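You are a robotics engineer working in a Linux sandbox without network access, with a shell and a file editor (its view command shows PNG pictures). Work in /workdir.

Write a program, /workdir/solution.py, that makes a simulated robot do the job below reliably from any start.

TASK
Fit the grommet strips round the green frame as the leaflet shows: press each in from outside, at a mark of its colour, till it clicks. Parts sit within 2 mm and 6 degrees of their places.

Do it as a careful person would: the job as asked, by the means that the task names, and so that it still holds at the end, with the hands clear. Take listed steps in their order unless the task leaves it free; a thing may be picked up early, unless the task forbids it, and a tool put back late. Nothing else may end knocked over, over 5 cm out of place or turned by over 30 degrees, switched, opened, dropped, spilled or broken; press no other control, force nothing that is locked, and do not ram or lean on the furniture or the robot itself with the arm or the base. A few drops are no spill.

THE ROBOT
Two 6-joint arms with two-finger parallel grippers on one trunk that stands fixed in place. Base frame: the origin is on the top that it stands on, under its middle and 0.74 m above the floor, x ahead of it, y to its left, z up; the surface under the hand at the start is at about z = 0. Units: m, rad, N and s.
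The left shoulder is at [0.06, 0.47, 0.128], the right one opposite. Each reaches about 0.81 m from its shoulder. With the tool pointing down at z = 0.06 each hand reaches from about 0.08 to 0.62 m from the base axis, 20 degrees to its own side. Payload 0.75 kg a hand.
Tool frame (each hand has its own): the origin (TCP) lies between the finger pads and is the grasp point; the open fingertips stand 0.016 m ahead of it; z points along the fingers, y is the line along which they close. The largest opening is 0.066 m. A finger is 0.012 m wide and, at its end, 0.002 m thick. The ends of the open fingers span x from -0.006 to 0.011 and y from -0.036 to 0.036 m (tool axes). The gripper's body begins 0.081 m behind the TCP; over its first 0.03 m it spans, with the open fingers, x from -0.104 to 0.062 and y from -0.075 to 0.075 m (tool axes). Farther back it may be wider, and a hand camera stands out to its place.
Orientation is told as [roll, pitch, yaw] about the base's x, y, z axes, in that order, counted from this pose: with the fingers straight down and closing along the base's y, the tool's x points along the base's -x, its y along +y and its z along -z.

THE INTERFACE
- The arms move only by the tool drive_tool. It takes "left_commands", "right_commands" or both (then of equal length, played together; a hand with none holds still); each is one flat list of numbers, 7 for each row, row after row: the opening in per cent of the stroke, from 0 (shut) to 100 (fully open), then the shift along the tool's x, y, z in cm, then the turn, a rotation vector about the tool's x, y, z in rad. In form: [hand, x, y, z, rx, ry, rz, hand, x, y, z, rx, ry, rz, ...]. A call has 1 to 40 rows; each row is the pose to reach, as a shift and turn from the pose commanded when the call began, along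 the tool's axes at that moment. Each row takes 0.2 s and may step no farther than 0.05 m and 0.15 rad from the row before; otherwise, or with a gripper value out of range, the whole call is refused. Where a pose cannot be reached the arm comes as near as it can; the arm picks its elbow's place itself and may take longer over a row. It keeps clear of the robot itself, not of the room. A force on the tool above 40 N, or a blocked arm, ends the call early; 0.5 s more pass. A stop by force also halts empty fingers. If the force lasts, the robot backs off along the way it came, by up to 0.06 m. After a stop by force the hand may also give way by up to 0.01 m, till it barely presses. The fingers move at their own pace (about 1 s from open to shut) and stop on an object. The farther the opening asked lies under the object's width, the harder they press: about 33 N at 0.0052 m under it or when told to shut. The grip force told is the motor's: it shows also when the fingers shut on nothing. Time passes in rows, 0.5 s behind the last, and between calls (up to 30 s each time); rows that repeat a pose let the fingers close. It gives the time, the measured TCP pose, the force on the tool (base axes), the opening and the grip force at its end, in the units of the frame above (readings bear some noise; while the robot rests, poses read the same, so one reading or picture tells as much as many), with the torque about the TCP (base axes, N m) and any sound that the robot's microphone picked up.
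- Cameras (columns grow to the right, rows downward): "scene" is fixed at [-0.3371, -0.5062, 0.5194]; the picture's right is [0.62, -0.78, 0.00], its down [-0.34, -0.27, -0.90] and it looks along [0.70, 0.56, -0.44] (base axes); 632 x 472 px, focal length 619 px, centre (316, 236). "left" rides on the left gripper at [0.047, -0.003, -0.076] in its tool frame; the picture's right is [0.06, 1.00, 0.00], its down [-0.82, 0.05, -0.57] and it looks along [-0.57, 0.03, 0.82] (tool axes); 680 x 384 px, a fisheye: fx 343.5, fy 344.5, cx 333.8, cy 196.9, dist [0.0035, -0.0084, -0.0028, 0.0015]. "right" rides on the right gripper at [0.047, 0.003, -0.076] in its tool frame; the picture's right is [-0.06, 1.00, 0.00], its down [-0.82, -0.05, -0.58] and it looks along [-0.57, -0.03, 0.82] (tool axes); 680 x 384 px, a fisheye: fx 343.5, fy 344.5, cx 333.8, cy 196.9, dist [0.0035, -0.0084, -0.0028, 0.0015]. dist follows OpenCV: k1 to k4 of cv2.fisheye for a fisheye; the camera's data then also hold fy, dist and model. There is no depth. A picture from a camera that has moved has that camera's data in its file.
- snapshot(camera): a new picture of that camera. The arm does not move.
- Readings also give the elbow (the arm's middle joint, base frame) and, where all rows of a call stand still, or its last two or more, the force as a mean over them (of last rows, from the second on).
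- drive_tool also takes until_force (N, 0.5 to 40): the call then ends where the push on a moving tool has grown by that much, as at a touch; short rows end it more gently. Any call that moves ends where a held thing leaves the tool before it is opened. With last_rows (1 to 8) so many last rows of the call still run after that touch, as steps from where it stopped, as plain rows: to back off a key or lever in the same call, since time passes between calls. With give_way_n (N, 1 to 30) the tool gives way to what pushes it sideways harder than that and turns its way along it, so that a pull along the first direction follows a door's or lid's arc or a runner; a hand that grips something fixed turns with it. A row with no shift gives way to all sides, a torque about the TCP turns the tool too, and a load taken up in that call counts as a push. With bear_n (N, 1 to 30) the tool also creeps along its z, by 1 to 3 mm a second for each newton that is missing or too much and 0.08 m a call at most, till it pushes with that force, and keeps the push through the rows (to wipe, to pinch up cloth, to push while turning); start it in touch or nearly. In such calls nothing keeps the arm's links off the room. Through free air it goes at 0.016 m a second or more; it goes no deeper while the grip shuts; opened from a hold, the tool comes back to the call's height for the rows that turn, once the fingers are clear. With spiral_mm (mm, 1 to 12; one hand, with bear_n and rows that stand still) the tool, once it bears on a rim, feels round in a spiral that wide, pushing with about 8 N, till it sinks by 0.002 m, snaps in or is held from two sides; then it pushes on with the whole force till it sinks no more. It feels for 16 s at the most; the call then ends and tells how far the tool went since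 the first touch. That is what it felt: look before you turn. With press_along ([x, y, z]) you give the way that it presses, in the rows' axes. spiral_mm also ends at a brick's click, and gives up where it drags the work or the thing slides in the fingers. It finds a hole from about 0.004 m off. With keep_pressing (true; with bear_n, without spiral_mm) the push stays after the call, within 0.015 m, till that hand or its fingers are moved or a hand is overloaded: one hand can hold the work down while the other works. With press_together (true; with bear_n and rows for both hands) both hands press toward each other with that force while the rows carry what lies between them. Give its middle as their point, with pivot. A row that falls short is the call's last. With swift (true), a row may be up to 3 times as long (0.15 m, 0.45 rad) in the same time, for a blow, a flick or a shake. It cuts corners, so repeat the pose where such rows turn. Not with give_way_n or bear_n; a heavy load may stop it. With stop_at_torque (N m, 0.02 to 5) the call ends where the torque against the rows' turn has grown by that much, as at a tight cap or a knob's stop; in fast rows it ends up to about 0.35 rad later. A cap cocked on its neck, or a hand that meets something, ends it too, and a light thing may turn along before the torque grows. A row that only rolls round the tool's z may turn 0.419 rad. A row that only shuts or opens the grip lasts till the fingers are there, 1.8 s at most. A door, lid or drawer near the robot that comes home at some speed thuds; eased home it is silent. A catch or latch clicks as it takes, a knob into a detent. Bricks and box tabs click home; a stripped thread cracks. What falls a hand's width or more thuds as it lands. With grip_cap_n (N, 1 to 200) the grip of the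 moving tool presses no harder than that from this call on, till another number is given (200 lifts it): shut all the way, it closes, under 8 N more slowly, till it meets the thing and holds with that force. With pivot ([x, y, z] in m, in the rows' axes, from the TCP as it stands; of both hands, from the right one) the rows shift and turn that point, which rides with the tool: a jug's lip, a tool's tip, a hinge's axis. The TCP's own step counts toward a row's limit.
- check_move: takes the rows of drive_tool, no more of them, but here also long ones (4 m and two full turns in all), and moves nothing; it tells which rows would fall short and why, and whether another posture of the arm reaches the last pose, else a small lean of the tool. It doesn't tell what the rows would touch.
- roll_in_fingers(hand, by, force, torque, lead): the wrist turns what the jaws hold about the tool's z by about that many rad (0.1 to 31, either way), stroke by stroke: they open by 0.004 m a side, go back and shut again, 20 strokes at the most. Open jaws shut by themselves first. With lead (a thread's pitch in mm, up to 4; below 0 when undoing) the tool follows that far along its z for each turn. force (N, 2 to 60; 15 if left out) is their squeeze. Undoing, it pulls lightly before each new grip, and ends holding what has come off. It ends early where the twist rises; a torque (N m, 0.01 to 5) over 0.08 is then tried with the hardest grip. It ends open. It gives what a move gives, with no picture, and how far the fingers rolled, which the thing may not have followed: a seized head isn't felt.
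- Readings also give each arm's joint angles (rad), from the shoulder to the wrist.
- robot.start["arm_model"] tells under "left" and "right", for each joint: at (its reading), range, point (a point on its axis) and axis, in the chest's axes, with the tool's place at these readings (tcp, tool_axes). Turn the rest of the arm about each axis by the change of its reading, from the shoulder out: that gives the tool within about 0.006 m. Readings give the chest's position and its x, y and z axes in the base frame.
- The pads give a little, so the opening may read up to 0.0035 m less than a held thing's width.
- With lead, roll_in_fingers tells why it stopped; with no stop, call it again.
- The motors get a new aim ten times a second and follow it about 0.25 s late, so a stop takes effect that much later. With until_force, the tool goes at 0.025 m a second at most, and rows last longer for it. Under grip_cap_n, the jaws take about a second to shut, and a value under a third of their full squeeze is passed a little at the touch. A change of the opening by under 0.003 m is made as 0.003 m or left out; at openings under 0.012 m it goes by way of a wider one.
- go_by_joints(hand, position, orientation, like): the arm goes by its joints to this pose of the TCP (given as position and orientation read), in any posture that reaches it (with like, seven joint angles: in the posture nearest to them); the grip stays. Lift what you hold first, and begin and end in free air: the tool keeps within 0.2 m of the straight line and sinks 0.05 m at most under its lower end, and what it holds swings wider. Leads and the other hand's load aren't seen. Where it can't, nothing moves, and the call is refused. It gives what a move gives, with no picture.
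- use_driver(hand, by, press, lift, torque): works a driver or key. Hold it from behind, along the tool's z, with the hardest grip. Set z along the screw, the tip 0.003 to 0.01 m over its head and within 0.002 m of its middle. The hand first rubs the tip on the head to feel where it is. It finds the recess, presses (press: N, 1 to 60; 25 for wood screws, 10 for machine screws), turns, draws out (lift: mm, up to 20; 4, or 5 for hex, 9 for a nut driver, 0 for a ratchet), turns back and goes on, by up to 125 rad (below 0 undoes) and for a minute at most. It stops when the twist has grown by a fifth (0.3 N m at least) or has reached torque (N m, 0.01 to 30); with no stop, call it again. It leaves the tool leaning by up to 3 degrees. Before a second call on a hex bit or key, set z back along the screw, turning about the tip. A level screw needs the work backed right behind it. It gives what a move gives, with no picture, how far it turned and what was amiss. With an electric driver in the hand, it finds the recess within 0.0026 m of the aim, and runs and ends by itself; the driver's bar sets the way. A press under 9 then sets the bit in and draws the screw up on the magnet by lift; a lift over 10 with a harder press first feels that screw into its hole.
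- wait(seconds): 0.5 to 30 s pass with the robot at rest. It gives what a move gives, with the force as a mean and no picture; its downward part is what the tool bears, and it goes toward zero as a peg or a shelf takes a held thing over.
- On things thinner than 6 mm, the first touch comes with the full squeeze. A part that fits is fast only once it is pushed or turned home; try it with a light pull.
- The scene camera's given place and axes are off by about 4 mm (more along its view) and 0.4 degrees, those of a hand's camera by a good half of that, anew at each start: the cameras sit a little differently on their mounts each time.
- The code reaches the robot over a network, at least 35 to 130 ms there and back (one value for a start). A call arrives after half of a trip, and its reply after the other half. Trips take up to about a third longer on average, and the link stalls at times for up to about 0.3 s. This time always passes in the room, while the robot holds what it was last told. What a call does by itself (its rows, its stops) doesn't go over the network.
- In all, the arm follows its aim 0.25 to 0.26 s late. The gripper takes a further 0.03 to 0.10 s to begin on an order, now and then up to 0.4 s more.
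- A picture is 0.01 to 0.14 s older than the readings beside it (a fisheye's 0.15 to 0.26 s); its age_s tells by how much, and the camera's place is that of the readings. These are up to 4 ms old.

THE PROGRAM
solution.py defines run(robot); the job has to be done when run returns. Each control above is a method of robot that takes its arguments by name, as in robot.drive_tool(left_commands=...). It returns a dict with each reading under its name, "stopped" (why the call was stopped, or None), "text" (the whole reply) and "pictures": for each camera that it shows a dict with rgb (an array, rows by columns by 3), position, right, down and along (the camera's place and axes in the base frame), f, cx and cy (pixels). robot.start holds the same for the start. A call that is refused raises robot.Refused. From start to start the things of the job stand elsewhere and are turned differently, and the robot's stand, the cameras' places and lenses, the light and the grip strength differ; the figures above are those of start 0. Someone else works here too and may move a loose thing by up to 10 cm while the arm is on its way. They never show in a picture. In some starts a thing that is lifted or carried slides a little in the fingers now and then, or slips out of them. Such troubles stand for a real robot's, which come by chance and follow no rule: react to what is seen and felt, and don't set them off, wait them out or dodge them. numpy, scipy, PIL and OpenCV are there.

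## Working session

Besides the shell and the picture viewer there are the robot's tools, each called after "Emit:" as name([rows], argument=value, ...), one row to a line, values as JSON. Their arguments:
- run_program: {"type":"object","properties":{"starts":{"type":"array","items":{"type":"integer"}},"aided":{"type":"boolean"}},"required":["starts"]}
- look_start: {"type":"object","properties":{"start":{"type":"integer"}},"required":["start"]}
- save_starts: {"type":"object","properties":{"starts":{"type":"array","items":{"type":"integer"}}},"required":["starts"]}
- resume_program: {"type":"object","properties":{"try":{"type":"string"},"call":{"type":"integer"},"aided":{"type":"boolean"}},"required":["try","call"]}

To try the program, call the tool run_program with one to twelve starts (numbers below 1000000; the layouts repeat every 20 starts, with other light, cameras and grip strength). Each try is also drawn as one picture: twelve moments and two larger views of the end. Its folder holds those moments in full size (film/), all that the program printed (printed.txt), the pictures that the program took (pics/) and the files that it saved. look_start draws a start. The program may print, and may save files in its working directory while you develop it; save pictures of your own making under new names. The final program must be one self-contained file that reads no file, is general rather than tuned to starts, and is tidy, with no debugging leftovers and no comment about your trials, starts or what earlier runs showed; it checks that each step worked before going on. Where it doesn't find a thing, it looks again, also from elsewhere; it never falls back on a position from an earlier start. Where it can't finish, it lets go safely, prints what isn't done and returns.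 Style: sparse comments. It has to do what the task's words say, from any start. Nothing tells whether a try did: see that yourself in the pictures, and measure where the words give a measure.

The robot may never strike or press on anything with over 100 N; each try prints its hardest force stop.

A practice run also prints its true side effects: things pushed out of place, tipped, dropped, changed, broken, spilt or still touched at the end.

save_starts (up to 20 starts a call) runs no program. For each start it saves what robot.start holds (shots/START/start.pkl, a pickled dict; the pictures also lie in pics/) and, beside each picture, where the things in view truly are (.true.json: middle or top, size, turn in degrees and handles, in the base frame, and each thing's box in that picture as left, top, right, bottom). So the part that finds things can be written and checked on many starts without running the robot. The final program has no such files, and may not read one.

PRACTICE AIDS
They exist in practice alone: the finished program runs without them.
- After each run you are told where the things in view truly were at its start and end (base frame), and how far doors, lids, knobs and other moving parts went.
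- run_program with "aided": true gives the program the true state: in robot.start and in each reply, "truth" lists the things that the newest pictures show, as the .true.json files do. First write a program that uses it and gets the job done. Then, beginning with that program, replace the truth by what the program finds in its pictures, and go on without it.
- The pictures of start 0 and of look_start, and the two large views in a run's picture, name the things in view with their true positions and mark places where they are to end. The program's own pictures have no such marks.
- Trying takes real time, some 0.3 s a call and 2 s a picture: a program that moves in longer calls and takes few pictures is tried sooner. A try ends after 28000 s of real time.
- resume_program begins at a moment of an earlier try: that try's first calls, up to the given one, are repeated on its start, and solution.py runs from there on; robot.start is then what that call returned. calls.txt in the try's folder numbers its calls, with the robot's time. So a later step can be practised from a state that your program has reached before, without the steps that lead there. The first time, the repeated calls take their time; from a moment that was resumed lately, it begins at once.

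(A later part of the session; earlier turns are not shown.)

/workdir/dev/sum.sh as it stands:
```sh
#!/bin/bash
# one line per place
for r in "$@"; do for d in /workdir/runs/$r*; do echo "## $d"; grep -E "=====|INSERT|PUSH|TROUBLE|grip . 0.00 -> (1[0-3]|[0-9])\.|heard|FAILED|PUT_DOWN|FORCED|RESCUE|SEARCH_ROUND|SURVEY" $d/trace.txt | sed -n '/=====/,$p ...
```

```bash
cd /workdir; W=330 dev/sum.sh 050 | grep -v '^$'; grep -h "spot" runs/050_*/trace.txt | awk '{print $NF}' | sort -n | head -30 | tr '\n' ' '; echo; sed -n '/===== yellow 17.5/,/INSERT/p' runs/050_start171/trace.txt | grep -vE "come|frame [lr]|travel|grip [lr] [1-9]" | cut -c1-140 | head -70
```

```text
## /workdir/runs/050_start126
22 53 black 23 v l P1.11 @0.48 *snap w12.50
72 166 black 29 r P10.26 P3.32 *snap w12.50
108 247 yellow 17.50 v l P2.28 @0.31 *snap w11.80
165 377 yellow 12.50 v v l P2.10 @-0.02 *snap w11.50
## /workdir/runs/050_start165
24 55 black 23 v l P2.67 @0.38 *snap w12.50
72 165 black 29 r P3.03 *snap w12.50
103 236 yellow 17.50 v l P2.12 @0.31 *snap w11.80
152 344 yellow 12.50 v l P2.47 *snap w11.80
## /workdir/runs/050_start169
24 54 black 23 v l Pinf @0.29 P8.24 @0.29 P2.54 @0.29 *snap w12.50
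88 193 black 29 v l P2.30 @0.30 *snap w12.50
138 312 yellow 17.50 v v v l P10.13 @0.17 P10.26 @0.17 P9.72 @0.17 Pinf @0.17 P10.28 @0.17 P8.71 @0.17 P10.24 @0.17 P10.13 @0.17 [the pegs did not find their holes] v v l Pinf @0.15 P8.93 @0.15 P9.32 @0.15 P2.31 @0.15 w12.70 *snap w11.40
332 687 yellow 12.50 v v l P10.86 P10.57 P10.93 P10.15 P10.58 P2.85 *snap w11.70
## /workdir/runs/050_start171
22 48 black 23 v l P1.96 @0.38 *snap w12.40
71 161 black 29 r P7.94 P1.06 @-0.19 P1.11 @-0.08 *snap w12.40
129 274 yellow 17.50 v SR v v v [the strip could not be taken in a good g] v v v l P3.27 @0.30 *snap w11.80
285 600 yellow 12.50 v l P2.60 *snap w11.50
## /workdir/runs/050_start172
24 54 black 23 v l P3.14 @0.07 *snap w12.30
69 160 black 29 v l P1.84 @0.17 *snap w12.30
117 278 yellow 17.50 v l P3.14 *snap w11.40
170 402 yellow 12.50 v l P2.82 *snap w11.40
## /workdir/runs/050_start184
22 51 black 23 v v v l P0.96 @0.43 *snap w12.40
104 226 black 29 r Pinf [the strip has slid in the fingers] v r Pinf [the strip has slid in the fingers] v r P1.70 *snap w12.40
207 455 yellow 17.50 v l P0.81 @0.31 *snap w11.60
261 574 yellow 12.50 v l P1.20 *snap w11.50
## /workdir/runs/050_start186
22 52 black 23 v v l P2.31 @0.45 *snap w12.50
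84 191 black 29 r P1.08 *snap w12.50
118 268 yellow 17.50 v v v l P2.78 @0.31 *snap w11.60
194 429 yellow 12.50 v l P3.00 @-0.04 *snap w11.60
## /workdir/runs/050_start46
24 54 black 23 v l P0.87 @0.52 *snap w12.40
72 163 black 29 r P2.95 *snap w12.40
105 237 yellow 17.50 v l P1.58 @0.29 *snap w11.30
157 355 yellow 12.50 v v l P1.31 @-0.04 *snap w11.60
0.25 0.25 0.25 0.52 0.60 0.61 0.64 0.67 0.68 0.69 0.70 0.70 0.70 0.72 0.72 0.72 0.73 0.73 0.73 0.74 0.76 0.76 0.77 0.78 0.78 0.78 0.79 0.79 0.80 0.82 
 129  274.4 ===== yellow 17.50 frame [336.92  50.6   -0.64]
 129  274.4   ways [('l', 0.29), ('l', 0.22), ('l', 0.15), ('l', 0.36)]
 129  274.4   PICK
 129  274.4    plan_grip y[ 310 -239   12] -2/0:0.92 ('right', -0.15)
 132  280.7    spot [-1.97  0.44 -0.02  0.29 -0.06 -0.87] 0.89
 134  285.0      advance [ 0.88 -0.26  0.58] F [0.3 1.1 4.1]
 135  287.4    landed [ 0.35  0.86 -0.62]
 136  289.3    grip r 0.00 -> 25.40
 138  290.7     held [-5.93  0.08 -2.75] lean -0.14 lead 0.57 d [-0.77 -0.06  0.69 -0.41 -0.5  -0.06] 255.00 0.94
 138  290.7   PUT_DOWN
 138  290.7    relay [164. -70.] 120.00
 140  297.9     held [-6.13  0.06 -2.42] lean -0.14 lead 0.31 d [ 0.2   0.02 -0.33 -0.17 -0.05 -0.07] 261.00 0.97
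 142  302.2     advance [-0.04  0.06  2.76] F [ 0.8  3.5 10.5]
 144  305.3   PICK
 144  305.3    plan_grip y[164 -70   5] 120/-0:2.00 ('left', 0.29)
 149  322.3    spot [ 11.83   7.1    3.87 -12.14  21.03  59.15] 0.25
 151  326.9    spot [  4.39   8.14   1.24 -12.14  21.03  59.15] 0.25
 153  331.8    spot [ 20.74  -5.38   4.58  46.72 -80.93  46.72] 0.25
 153  331.8    MISSED
 153  331.8     SEARCH_ROUND
 156  340.3      strips 1 y[ 75 -90   6] 119/0:0.94
 156  340.3   PICK
 156  340.3    plan_grip y[ 75 -90   6] 119/0:1.44 ('right', -0.15)
 160  353.6    spot [ 3.57 -1.58 -0.25  0.36 -0.29  0.46] 0.94
 162  356.5    spot [-0.18  0.27 -0.15 -0.07  0.44 -0.45] 0.94
 164  360.9      advance [-1.41  0.5   0.16] F [0.3 0.4 4.1]
 166  366.3    landed [0.07 0.14 0.11]
 167  368.3    grip r 0.00 -> 25.40
 169  369.6     held [-7.1  -0.01 -3.16] lean -0.14 lead -0.45 d [ 0.7   0.01  0.55 -0.07 -0.88  0.02] 258.00 0.96
 169  369.6   PUT_DOWN
 169  369.6    relay [128.  92.] 60.00
 171  375.8     held [-6.72  0.07 -3.56] lean -0.13 lead 0.03 d [-0.39 -0.06  0.42  0.2  -0.15  0.2 ] 261.00 0.97
 173  380.8     advance [1.02 1.86 4.25] F [0.5 1.8 7.6]
 175  383.9   PICK
 175  383.9    plan_grip y[128  92   5] 60/-0:2.00 ('left', 0.29)
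 179  399.5    spot [ 0.93 -4.8   0.1   0.02  0.33  0.83] 0.94
 182  406.1      advance [ 1.17 -0.92 -0.35] F [-0.1 -2.5  4. ]
 182  406.1    landed [ 0.12 -1.47  0.4 ]
 183  408.1    grip l 0.00 -> 25.40
 185  409.5     held [-8.9  -0.07 -2.47] lean 0.30 lead 1.18 d [-0.    0.07  0.11  0.09 -0.48  0.06] 159.00 0.98
 185  409.5   PUT_DOWN
 185  409.5    relay [146.  92.] 90.00
 187  414.1     held [-8.95 -0.02 -2.37] lean 0.31 lead 1.17 d [ 0.03 -0.03 -0.03 -0.01 -0.4   0.12] 165.00 1.00
 189  417.9     advance [ 1.63 -2.59  2.3 ] F [-1.8 -0.2 10.5]
 191  421.0   PICK
 191  421.0    plan_grip y[146  92   5] 90/-0:2.00 ('left', 0.29)
 194  426.6    spot [-1.59 -1.91 -0.9  -0.33  0.12  0.31] 0.94
 196  431.0      advance [ 1.52  0.18 -0.24] F [-0.6 -1.3  3.6]
 196  431.0    landed [-0.24 -1.52  0.19]
 197  432.8    grip l 0.00 -> 25.40
 199  434.2     held [-8.18 -0.06 -2.19] lean 0.31 lead 1.73 d [-0.82  0.05  1.04  0.11 -1.27 -0.03] 168.00 1.00
 199  434.2   PUT_DOWN
 199  434.2    relay [146.  92.] 90.00
 201  438.2     held [-8.15 -0.1  -2.26] lean 0.30 lead 1.70 d [-0.01  0.02 -0.01  0.08  0.54 -0.13] 168.00 1.00
 203  442.1     advance [ 2.06 -0.19  1.86] F [0.3 0.6 8.8]
 205  445.3   PICK
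 205  445.3    plan_grip y[146  92   5] 90/-0:2.00 ('left', 0.29)
 208  450.5    spot [-0.29 -1.91 -0.03 -0.28  0.19  0.14] 0.94
 210  454.9      advance [ 0.17 -0.07 -0.03] F [-0.6 -2.   3.4]
 210  454.9    landed [ 0.05 -0.17  0.05]
 211  456.8    grip l 0.00 -> 25.40
 213  458.2     held [-9.34 -0.07 -1.71] lean 0.31 lead 0.45 d [-0.16  0.05  0.32  0.14 -0.9  -0.09] 162.00 1.00
 213  458.2   TROUBLE fetch the strip could not be taken in a good grip
 213  458.2  ways [('l', 0.29), ('l', 0.22), ('l', 0.15), ('l', 0.36)]
 213  458.2  CLEAR_HANDS
 215  461.9   grip l 0.00 -> 25.40
 215  461.9   PUT_DOWN
 215  461.9    relay [146.  92.] 90.00
 217  465.0     held [-9.35 -0.08 -1.7 ] lean 0.30 lead 0.39 d [ 0.01  0.   -0.05  0.04  0.28 -0.06] 162.00 1.00
 219  469.2     advance [ 1.55 -0.59  2.26] F [0.3 0.5 8.2]
```

```bash
cd /workdir; sed -n '/===== yellow 17.5/,/DONE/p' runs/050_start169/trace.txt | grep -E "INSERT|REL|advance|PUSH|TROUBLE|frame [lr]" | cut -c1-140 | tail -75
```

```text
 144  325.9      advance [0.63 0.72 0.32] F [-0.4  1.5  2.8]
 151  339.9     advance [0.07 1.44 1.89] F [2.3 2.4 7.8]
 160  365.4      advance [ 0.36  0.36 -0.75] F [-0.5 -1.1  2.9]
 167  377.9     advance [ 1.9  -2.23  2.47] F [-0.7  0.   7.8]
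 174  392.4      advance [-0.   -0.49  0.03] F [-0.5  0.1  3.2]
 181  404.7     advance [ 1.32 -1.1   3.02] F [-0.4  0.5  8.1]
 189  422.6      advance [ 0.65 -1.77  1.04] F [ 0.1 -1.3  3.3]
 193  429.2  INSERT left 17.50
 195  434.9    frame l True [ 0.19  0.35  0.64  0.04 -0.07  0.09] 34.00 1.00 m2 1
 199  441.7    frame l True [-0.33  0.19 -0.16  0.02  0.04 -0.03] 57.00 1.00 m2 0
 199  441.7   REL tips [-13.06  -1.1    1.68] [-0.01  0.11  0.02] 
 200  443.0     advance [-4.13 -1.04  0.75] F [ 13.9 -12.1  -1. ]
 201  444.3   PUSH gap 10.13 lead 1.07 lean 0.17
 204  449.9    frame l True [ 0.07  0.15  0.04  0.   -0.02 -0.03] 57.00 0.98 m2 0
 204  449.9   REL tips [-13.38  -0.8    2.19] [ 0.01 -0.35  0.31] 
 205  451.3     advance [-4.26 -2.26  0.43] F [12.6 -9.8 -0.2]
 206  452.7   PUSH gap 10.26 lead 1.07 lean 0.17
 209  458.2    frame l True [-0.29 -0.12  0.14 -0.02  0.   -0.04] 30.00 1.00 m2 1
 209  458.2   REL tips [-12.08  -0.14   1.48] [-0.1  -0.05  0.17] 
 211  461.1    frame l True [ 0.06  0.2  -0.12  0.03 -0.01 -0.01] 59.00 1.00 m2 0
 211  461.1   REL tips [-13.24   0.03   1.84] [-0.16 -0.22  0.19] 
 212  462.4     advance [-3.79 -0.51  0.05] F [ 15.6 -12.4   0.4]
 216  468.5   PUSH gap 9.72 lead 1.07 lean 0.17
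 219  474.1    frame l True [-0.36  0.3   0.    0.02  0.03 -0.01] 51.00 0.89 m2 1
 219  474.1   REL tips [-12.56  -1.57   0.3 ] [-0.12  0.17  0.1 ] 
 220  475.4     advance [-4.69 -2.73  1.11] F [ 12.8 -10.1  -0.4]
 221  476.7   PUSH gap inf lead 1.07 lean 0.17
 224  482.3    frame l True [ 0.39 -0.12 -0.04 -0.02 -0.04 -0.04] 29.00 0.97 m2 1
 224  482.3   REL tips [-12.26  -0.89   2.79] [-0.19 -0.03  0.27] 
 225  483.6     advance [-4.28 -1.98  0.99] F [ 13.1 -10.7  -0.2]
 226  484.9   PUSH gap 10.28 lead 1.07 lean 0.17
 229  490.5    frame l True [-0.15  0.2   0.    0.01  0.   -0.05] 53.00 0.90 m2 0
 229  490.5   REL tips [-12.92  -0.04   1.03] [ 0.14 -0.02  0.19] 
 230  491.8     advance [-2.7  -0.29  0.4 ] F [ 11.1 -12.3  -0.6]
 234  497.8   PUSH gap 8.71 lead 1.07 lean 0.17
 237  503.3    frame l True [ 0.04  0.02  0.03 -0.01 -0.01 -0.03] 56.00 1.00 m2 0
 237  503.3   REL tips [-12.84  -1.93   1.07] [-0.27 -0.    0.02] 
 238  504.7     advance [-4.24 -2.07  0.08] F [ 12.6 -11.3  -0.1]
 239  506.1   PUSH gap 10.24 lead 1.07 lean 0.17
 242  511.6    frame l True [-0.17  0.11  0.    0.01 -0.01 -0.01] 53.00 0.90 m2 0
 242  511.6   REL tips [-13.61  -0.48  -0.73] [-0.18 -0.23  0.34] 
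 243  512.9     advance [-4.13 -0.58 -0.03] F [ 13.9 -13.   -2.1]
 244  514.3   PUSH gap 10.13 lead 1.07 lean 0.17
 245  517.2   TROUBLE insert the pegs did not find their holes
 251  529.8     advance [ 0.41 -0.79  2.59] F [ 0.5 -1.4  5.6]
 259  548.2      advance [ 0.5  -1.34  1.02] F [ 0.  -1.2  2. ]
 267  564.0     advance [ 1.06 -0.94  2.69] F [-1.1 -0.1  6.8]
 277  589.2      advance [ 0.69 -0.41  0.64] F [-0.6 -1.8  3.3]
 280  592.3  INSERT left 17.50
 282  597.8    frame l True [ 0.61 -0.13  0.56 -0.06 -0.12  0.08] 25.00 0.89 m2 1
 286  604.7    frame l True [ 0.02  0.09 -0.16  0.02 -0.    0.  ] 55.00 0.95 m2 0
 286  604.7   REL tips [-13.    -1.6    0.89] [-0.13 -0.31 -0.33] 
 287  606.0     advance [-4.03 -0.43 -1.09] F [ 15.9 -13.4  -1. ]
 288  607.4   PUSH gap inf lead -0.01 lean 0.15
 291  612.9    frame l True [-0.12 -0.26  0.12 -0.02 -0.01 -0.  ] 54.00 0.95 m2 0
 291  612.9   REL tips [-12.95  -1.73   0.98] [0.02 0.06 0.25] 
 293  615.9    frame l True [ 0.11  0.13  0.07  0.01 -0.03 -0.02] 30.00 1.00 m2 0
 293  615.9   REL tips [-11.53  -0.14   1.33] [-0.23 -0.17 -0.08] 
 294  617.3     advance [-3.21  0.01  0.04] F [ 14.6 -11.9  -0.9]
 298  623.1   PUSH gap 8.93 lead -0.01 lean 0.15
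 301  628.6    frame l True [ 0.24  0.35 -0.08  0.02 -0.02 -0.  ] 57.00 0.97 m2 1
 301  628.6   REL tips [-13.38  -0.56   2.14] [-0.13 -0.02  0.19] 
 302  630.0     advance [-3.41 -0.23 -0.12] F [ 13.9 -13.1  -0.7]
 306  635.8   PUSH gap 9.32 lead -0.01 lean 0.15
 309  641.4    frame l True [-0.24 -0.22  0.15 -0.04 -0.01 -0.03] 57.00 0.97 m2 1
 309  641.4   REL tips [-12.54  -0.43  -0.16] [-0.02  0.1   0.12] 
 310  642.7     advance [-3.71 -0.68 -0.41] F [ 15.1 -12.6  -0.7]
 314  648.4   PUSH gap 2.31 lead -0.01 lean 0.15
 320  660.4     frame l True [ 0.96 -0.31 -0.06 -0.04 -0.11  0.11] 25.00 0.89 m2 1
 321  662.3      advance [-0.66 -0.08 -0.42] F [ 2.  -0.5  3.3]
 326  669.9     frame l True [ 0.01  0.66  0.54 -0.03 -0.06  0.02] 33.00 0.92 m2 1
 327  671.6      advance [-0.72 -1.79 -0.32] F [ 1.4 -1.3  2.2]
```

```bash
cd /workdir; sed -n '/===== black 29/,/DONE/p' runs/050_start184/trace.txt | grep -E "INSERT|REL|advance|PUSH|TROUBLE|press|held" | cut -c1-140 | head -40; sed -n '/===== black 29/,/DONE/p' runs/050_start171/trace.txt | grep -E "INSERT|REL|advance|PUSH|TROUBLE|press|held|KEPT|SEEN" | cut -c1-140 | tail -24
```

```text
 110  242.6      advance [ 1.12 -1.34  0.05] F [0.9 0.5 3.5]
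 114  248.6     held [-5.35  0.07 -2.24] lean -0.14 lead 0.43 d [ 0.22 -0.07 -0.54 -0.06 -0.51 -0.03] 207.00 0.83
 114  248.6  INSERT right 29
 116  255.8    held [-5.6   0.06 -2.  ] lean -0.14 lead 0.14 d [ 0.24  0.   -0.24 -0.09 -0.04 -0.15] 252.00 1.00
 120  264.4    held [-5.6   0.06 -2.  ] lean -0.14 lead 0.14 d [0. 0. 0. 0. 0. 0.] 249.00 0.99
 120  264.4   REL tips [-13.28  -0.39   1.14] [-0.23  0.4  -0.08] 
 121  265.7     advance [-3.51 -1.54  1.54] F [12.6  9.4  0.3]
 122  267.9     press 5 0 x -8.49 [-1.03  0.44] F [12.   4.2 -2.5]
 123  269.3     press 5 0.70 x -7.21 [-0.84  4.34] F [ -3.7 -11.1  -8.7]
 124  271.4    press 0 0 x -6.34 [-0.98  4.08] F [-1.4 -0.9 -0.9]
 124  271.4   PUSH gap inf lead 0.14 lean -0.14
 127  278.0    held [-3.55  0.1  -2.5 ] lean -0.59 lead -1.02 d [-1.32 -0.06 -1.29  0.13 25.66 -0.14] 186.00 1.00
 127  278.0   REL tips [-16.13  -0.83  -4.74] [-0.38 25.63 -0.11] 
 127  278.0   TROUBLE insert the strip has slid in the fingers
 132  291.4     held [-3.73  0.07 -2.37] lean -0.60 lead -1.21 d [ 0.2   0.02 -0.15 -0.05  0.41 -0.22] 186.00 1.00
 134  295.9     advance [0.68 0.53 2.29] F [-0.8 -0.1  7.4]
 141  310.3      advance [0.88 0.14 1.14] F [-0.3  0.2  3.2]
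 145  316.2     held [-5.37  0.1  -1.99] lean -0.14 lead 0.37 d [ 0.5  -0.1  -0.6  -0.23 -0.57 -0.04] 243.00 0.96
 145  316.2  INSERT right 29
 147  324.6    held [-5.34  0.13 -2.1 ] lean -0.14 lead 0.42 d [-0.03 -0.03  0.1   0.09  0.03  0.06] 252.00 1.00
 151  332.5    held [-5.34  0.13 -2.1 ] lean -0.14 lead 0.42 d [0. 0. 0. 0. 0. 0.] 252.00 1.00
 151  332.5   REL tips [-14.6    1.41  -0.57] [0.19 0.32 0.15] 
 153  335.8    held [-5.34  0.13 -2.1 ] lean -0.14 lead 0.42 d [0. 0. 0. 0. 0. 0.] 225.00 0.89
 153  335.8   REL tips [-13.28   0.26   1.92] [-0.39  0.   -0.14] 
 155  339.2    held [-5.34  0.13 -2.1 ] lean -0.14 lead 0.42 d [0. 0. 0. 0. 0. 0.] 252.00 1.00
 155  339.2   REL tips [-13.91   0.77   0.73] [-0.28  0.   -0.17] 
 156  340.6     advance [-2.72  0.74  0.05] F [ 1.6 -0.7 -4.1]
 157  342.8     press 5 0 x -7.76 [0.22 0.65] F [13.7  6.1 -0.6]
 158  344.0     press 5 0.70 x -5.48 [-0.03  6.55] F [ -6.5 -14.2  -8. ]
 159  346.1    press 0 0 x -5.25 [-0.28  6.68] F [-5.4 -4.5 -2.8]
 159  346.1   PUSH gap inf lead 0.42 lean -0.14
 162  352.5    held [-3.25  0.12 -2.39] lean -0.65 lead -1.08 d [-1.34 -0.01 -1.6   0.3  29.26 -0.34] 120.00 0.66
 162  352.5   REL tips [-16.27  -0.04  -5.9 ] [ 0.31 28.98 -0.2 ] 
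 162  352.5   TROUBLE insert the strip has slid in the fingers
 167  365.9     held [-3.13  0.11 -2.39] lean -0.66 lead -1.01 d [-0.1   0.   -0.02 -0.17  0.41 -0.13] 180.00 1.00
 169  369.9     advance [ 1.51 -0.59  2.41] F [-0.8 -2.1  7.8]
 176  384.6      advance [0.94 0.19 0.59] F [-0.2  0.2  2.6]
 180  390.6     held [-5.59  0.14 -1.67] lean -0.15 lead 0.07 d [ 0.28 -0.11 -0.3   0.18 -0.26  0.26] 246.00 0.99
 180  390.6  INSERT right 29
 182  398.9    held [-5.64  0.08 -1.65] lean -0.15 lead 0.01 d [ 0.05  0.04 -0.02 -0.15 -0.01 -0.21] 249.00 1.00
 100  219.0   REL tips [-14.86  -1.67   0.91] [-0.12  0.42 -0.17] 
 102  222.7    held [-5.48  0.07 -1.08] lean -0.19 lead -0.20 d [0. 0. 0. 0. 0. 0.] 246.00 0.99
 102  222.7   REL tips [-13.17   1.64   0.64] [0.59 0.15 0.12] 
 103  224.0     advance [-2.58  0.33  0.65] F [14.5 14.8  1.4]
 104  226.2     press 5 0 x -1.05 [ 0.75 -0.32] F [16.   9.7 -0.4]
 105  227.7     press 2 0 x -1.06 [ 1.08 -0.38] F [10.5  8.3 -3. ]
 106  229.3    press 0 0 x -1.27 [1.01 0.55] F [5.7 6.4 0.1]
 106  229.3   PUSH gap 1.06 lead -0.20 lean -0.19
 107  229.3   KEPT False -1.00 
 110  235.7    held [-5.82  0.04 -0.98] lean -0.08 lead -0.11 d [ 0.21  0.02  0.51  0.18 -5.96 -0.01] 249.00 0.92
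 110  235.7   REL tips [-13.38  -1.33   1.98] [ 0.01 -5.65  0.09] 
 112  238.8    held [-5.82  0.04 -0.98] lean -0.08 lead -0.11 d [0. 0. 0. 0. 0. 0.] 243.00 0.89
 112  238.8   REL tips [-12.37  -1.46   2.55] [-0.49 -0.24 -0.01] 
 114  242.1    held [-5.82  0.04 -0.98] lean -0.08 lead -0.11 d [0. 0. 0. 0. 0. 0.] 273.00 1.00
 114  242.1   REL tips [-13.31  -0.22   1.14] [-0.12  0.03  0.17] 
 115  243.5     advance [-2.49  1.39  0.1 ] F [-0.9 -2.5 -5.3]
 116  245.7     press 5 0 x -7.06 [ 0.61 -0.52] F [14.1  9.2 -0.7]
 117  247.2     press 2 0 x -6.88 [ 0.83 -0.59] F [ 0.8 -4.5 -7.5]
 118  249.0     press 5 0 x -1.11 [ 0.36 -0.66] F [13.7  7.6 -0.5]
 119  251.2    press 0 0 x -1.14 [1.23 0.92] F [-10.  -12.7  -7.4]
 119  251.2   PUSH gap 1.11 lead -0.11 lean -0.08
 120  251.2   KEPT True 0.98 
 120  251.2   SEEN False 1.54/14/1.00 1.59/14/1.00 1.63/14/1.00
 126  264.9      advance [-0.24 -0.38 -0.13] F [0.8 0.5 3.2]
```

```bash
cd /workdir; cat >> dev/t90.py <<'E'
print('-----')
W=[r for r in rows if any(c[1]>.6 for c in r[6])]
print(len(rows),'pushes',len(W),'wiggled; entered',sum(r[3]<4 for r in W),'rose>2.5',sum(max(abs(c[4]) for c in r[6][:-1])>2.5 for r in W))
for r in W:
    if r[3]<4: print('OK',r[0],r[1][0],r[2],r[3],r[4],' '.join('%d/%.1f:%.1f,%.1f'%(c[0],c[1],c[2],c[4]) for c in r[6]))
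W=[r for r in rows if any(abs(c[1])==.5 for c in r[6])]
for r in W: print('IN',r[0],r[1][0],r[2],r[3],r[4],' '.join('%d/%.1f:%.1f,%.1f'%(c[0],c[1],c[2],c[4]) for c in r[6]))
E
python3 dev/t90.py 043 044 046 048 049 050 | sed -n '/-----/,$p' | cut -c1-170
```

```text
-----
649 pushes 102 wiggled; entered 38 rose>2.5 7
OK /043_start51 r 35 2.2 -0.15 5/0.0:-8.2,-0.2 5/0.7:-8.0,-0.1 5/-0.7:-2.1,0.6 2/0.0:-2.2,0.3 0/0.0:-2.5,0.5
OK /043_start51 l -4 2.38 -0.14 5/0.0:-8.2,-0.3 5/0.7:-3.8,0.4 2/0.0:-2.4,0.0 0/0.0:-2.5,0.4
OK /043_start63 l -12.50 2.29 -0.14 5/0.0:-8.9,-0.1 5/0.7:-5.3,0.7 2/0.0:-2.3,0.1 0/0.0:-2.4,0.4
OK /043_start63 l 4 2.37 -0.14 5/0.0:-9.2,-0.3 5/0.7:-2.8,0.6 2/0.0:-2.4,0.3 0/0.0:-2.5,0.7
OK /043_start66 l 4 1.51 -0.15 5/0.0:-7.6,-0.3 5/0.7:-2.7,0.5 2/0.0:-1.5,0.4 0/0.0:-1.6,0.3
OK /043_start68 l -12.50 1.92 -0.14 5/0.0:-8.3,-0.3 5/0.7:-8.2,-0.2 5/-0.7:-2.0,0.3 2/0.0:-1.9,-0.2 0/0.0:-1.9,0.2
OK 044_start140 l -17.50 2.12 -0.14 5/0.0:-8.4,-0.2 5/0.7:-8.3,-0.1 5/-0.7:-2.0,-0.4 2/0.0:-2.1,-0.3 0/0.0:-2.2,0.0
OK 044_start140 l -4 2.17 -0.14 5/0.0:-8.8,-0.4 5/0.7:-8.3,-0.2 5/-0.7:-4.3,0.1 2/0.0:-2.2,0.1 0/0.0:-2.2,0.1
OK 044_start141 l 17.50 1.99 0.06 5/0.0:-9.5,0.5 5/0.7:-2.1,0.5 2/0.0:-1.9,0.9 0/0.0:-2.1,1.4
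OK 044_start141 l 12.50 1.55 -0.14 5/0.0:-8.9,-0.1 5/0.7:-1.5,-0.0 2/0.0:-1.6,-0.0 0/0.0:-1.7,0.6
OK 044_start141 l -17.50 2.71 -0.16 5/0.0:-8.7,-0.1 5/0.7:-4.5,0.7 2/0.0:-2.7,0.1 0/0.0:-2.8,0.6
OK 044_start141 l 4 2.08 -0.14 5/0.0:-8.6,-0.3 5/0.7:-2.0,0.5 2/0.0:-2.1,0.5 0/0.0:-2.2,1.2
OK 044_start143 l 8 1.43 -0.14 5/0.0:-7.4,0.1 5/0.7:-7.4,0.2 5/-0.7:-1.3,-0.6 2/0.0:-1.4,-0.5 0/0.0:-1.5,-0.4
OK 044_start145 r 29 1.96 -0.14 5/0.0:-8.7,0.4 5/0.7:-8.6,0.7 5/-0.7:-1.8,0.1 2/0.0:-1.9,0.1 0/0.0:-2.0,0.3
OK 044_start146 r -29 1.83 -0.15 5/0.0:-8.2,-0.1 5/0.7:-5.3,0.9 2/0.0:-1.8,0.1 0/0.0:-2.0,0.0
OK 044_start147 r 35 2.79 -0.15 5/0.0:-8.9,-1.0 5/0.7:-3.6,-0.2 2/0.0:-2.8,-0.5 0/0.0:-2.9,0.1
OK 044_start148 l 23 1.5 0.23 5/0.0:-7.2,0.8 5/0.7:-7.0,0.8 2/0.0:-1.5,0.3 0/0.0:-1.6,1.2
OK 044_start148 l -4 2.73 -0.13 5/0.0:-9.0,-0.6 5/0.7:-5.7,-0.1 2/0.0:-2.7,-0.4 0/0.0:-2.8,0.2
OK 044_start149 l -12.50 2.57 -0.15 5/0.0:-9.2,0.4 5/0.7:-8.9,0.5 5/-0.7:-3.0,0.8 2/0.0:-2.6,0.6 0/0.0:-2.6,0.4
OK 044_start150 l 8 2.77 -0.13 5/0.0:-9.7,0.3 5/0.7:-9.6,0.2 5/-0.7:-2.7,-0.7 2/0.0:-2.8,-0.8 0/0.0:-2.9,-0.7
OK 044_start151 r 35 1.93 -0.14 5/0.0:-8.0,-0.6 5/0.7:-7.9,-0.5 5/-0.7:-2.7,-0.3 2/0.0:-1.9,-0.5 0/0.0:-2.0,0.2
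OK 044_start151 l 4 2.9 -0.13 5/0.0:-9.7,0.2 5/0.7:-3.4,1.0 2/0.0:-2.9,0.9 0/0.0:-3.0,1.0
OK 046_start140 l 17.50 2.85 0.06 5/0.0:-8.7,0.8 5/0.7:-8.6,0.9 5/-0.7:-3.0,0.6 2/0.0:-2.8,0.4 0/0.0:-2.9,1.1
OK 049_start163 r 29 1.92 -0.16 5/0.0:-9.0,-0.8 5/0.7:-8.9,-0.8 5/-0.7:-1.9,-0.8 2/0.0:-1.9,-0.7 0/0.0:-2.0,0.3
OK 049_start163 l -12.50 2.85 -0.16 5/0.0:-9.4,0.1 5/0.7:-6.2,0.7 2/0.0:-2.9,0.2 0/0.0:-3.0,1.0
OK 049_start167 l -12.50 2.01 -0.13 5/0.0:-8.3,-0.6 5/0.7:-8.1,-0.6 5/-0.7:-2.3,-0.0 2/0.0:-2.0,-0.1 0/0.0:-2.2,0.1
OK 049_start167 l 4 2.51 -0.14 5/0.0:-8.6,-0.4 5/0.7:-4.1,0.2 2/0.0:-2.5,-0.0 0/0.0:-2.7,0.3
OK 049_start171 r -35 2.01 -0.15 5/0.0:-8.7,-0.4 5/0.7:-7.3,0.2 5/-0.7:-2.9,0.3 2/0.0:-2.0,-0.2 0/0.0:-2.8,0.2
OK 049_start171 l -12.50 2.39 -0.14 5/0.0:-8.4,-0.6 5/0.7:-4.5,-0.0 2/0.0:-2.4,-0.2 0/0.0:-2.5,0.2
OK 049_start172 r 35 1.88 -0.13 5/0.0:-8.5,-0.1 5/0.7:-6.5,0.3 2/0.0:-1.9,0.2 0/0.0:-2.0,0.3
OK 049_start177 l -12.50 1.85 -0.14 5/0.0:-8.2,-0.3 5/0.7:-4.0,0.7 2/0.0:-1.8,0.1 0/0.0:-2.0,0.2
OK 049_start177 l 4 2.25 -0.15 5/0.0:-9.1,0.1 5/0.7:-2.2,1.0 2/0.0:-2.2,0.5 0/0.0:-2.2,0.8
OK 049_start179 l -8 2.17 -0.13 5/0.0:-8.8,-0.7 5/0.7:-5.0,0.0 2/0.0:-2.2,-0.4 0/0.0:-2.2,-0.5
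OK 049_start186 r 29 1.21 -0.13 5/0.0:-7.3,-1.9 5/0.7:-1.2,-1.3 2/0.0:-1.2,-1.3 0/0.0:-1.3,-1.0
OK 050_start169 l 17.50 2.31 0.15 5/0.0:-9.5,-0.1 5/0.7:-2.3,0.4 2/0.0:-2.3,0.5 0/0.0:-2.4,1.1
OK 050_start184 l 17.50 0.81 0.31 5/0.0:-7.4,1.1 5/0.7:-7.2,1.4 5/-0.7:-7.1,1.5 2/0.0:-0.8,0.3 0/0.0:-0.8,0.2
OK 050_start186 r 29 1.08 -0.13 5/0.0:-7.6,-1.3 5/0.7:-0.9,-0.9 2/0.0:-1.1,-1.0 0/0.0:-1.1,-0.5
OK /050_start46 r 29 2.95 -0.14 5/0.0:-9.2,-0.0 5/0.7:-2.9,0.4 2/0.0:-2.9,0.1 0/0.0:-3.2,0.5
IN 046_start146 l 23 inf 0.52 2/0.0:-5.4,1.6 5/0.0:-4.0,2.5 5/-0.5:-4.0,2.6 0/0.0:-3.5,3.0
IN /048_start86 l 23 inf 0.52 2/0.0:-5.1,3.3 5/0.0:-4.8,3.6 5/-0.5:-4.6,3.7 5/0.5:-4.3,3.9 0/0.0:-4.2,2.6
IN 049_start184 l 17.50 1.08 0.3 5/0.0:-6.7,0.0 2/0.0:-6.6,0.0 5/0.0:-6.1,0.4 5/-0.5:-6.0,0.4 5/0.5:-1.1,-0.2 0/0.0:-1.3,-0.4
```

```bash
cd /workdir; ls; wc -l src/*; cat dev/mk.sh; grep -n "range(10)" src/*.py
```

```text
dev
pics
runs
shots
solution.py
src
start0
tmp
  217 src/a_geometry.py
  401 src/b_vision.py
   66 src/c_chain.py
  312 src/d_arm.py
  719 src/e_job.py
  124 src/z_debug.py
 1839 total
#!/bin/bash
# mk.sh [extra python]  -> dev build;  mk.sh final -> clean build
cd /workdir/src
if [ "$1" = final ]; then cat [a-y]_*.py > ../solution.py; else ( cat [a-z]_*.py; echo "$1" ) > ../solution.py; fi
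python3 -m py_compile ../solution.py; rm -rf ../__pycache__
src/e_job.py:538:        for _ in range(10):
```

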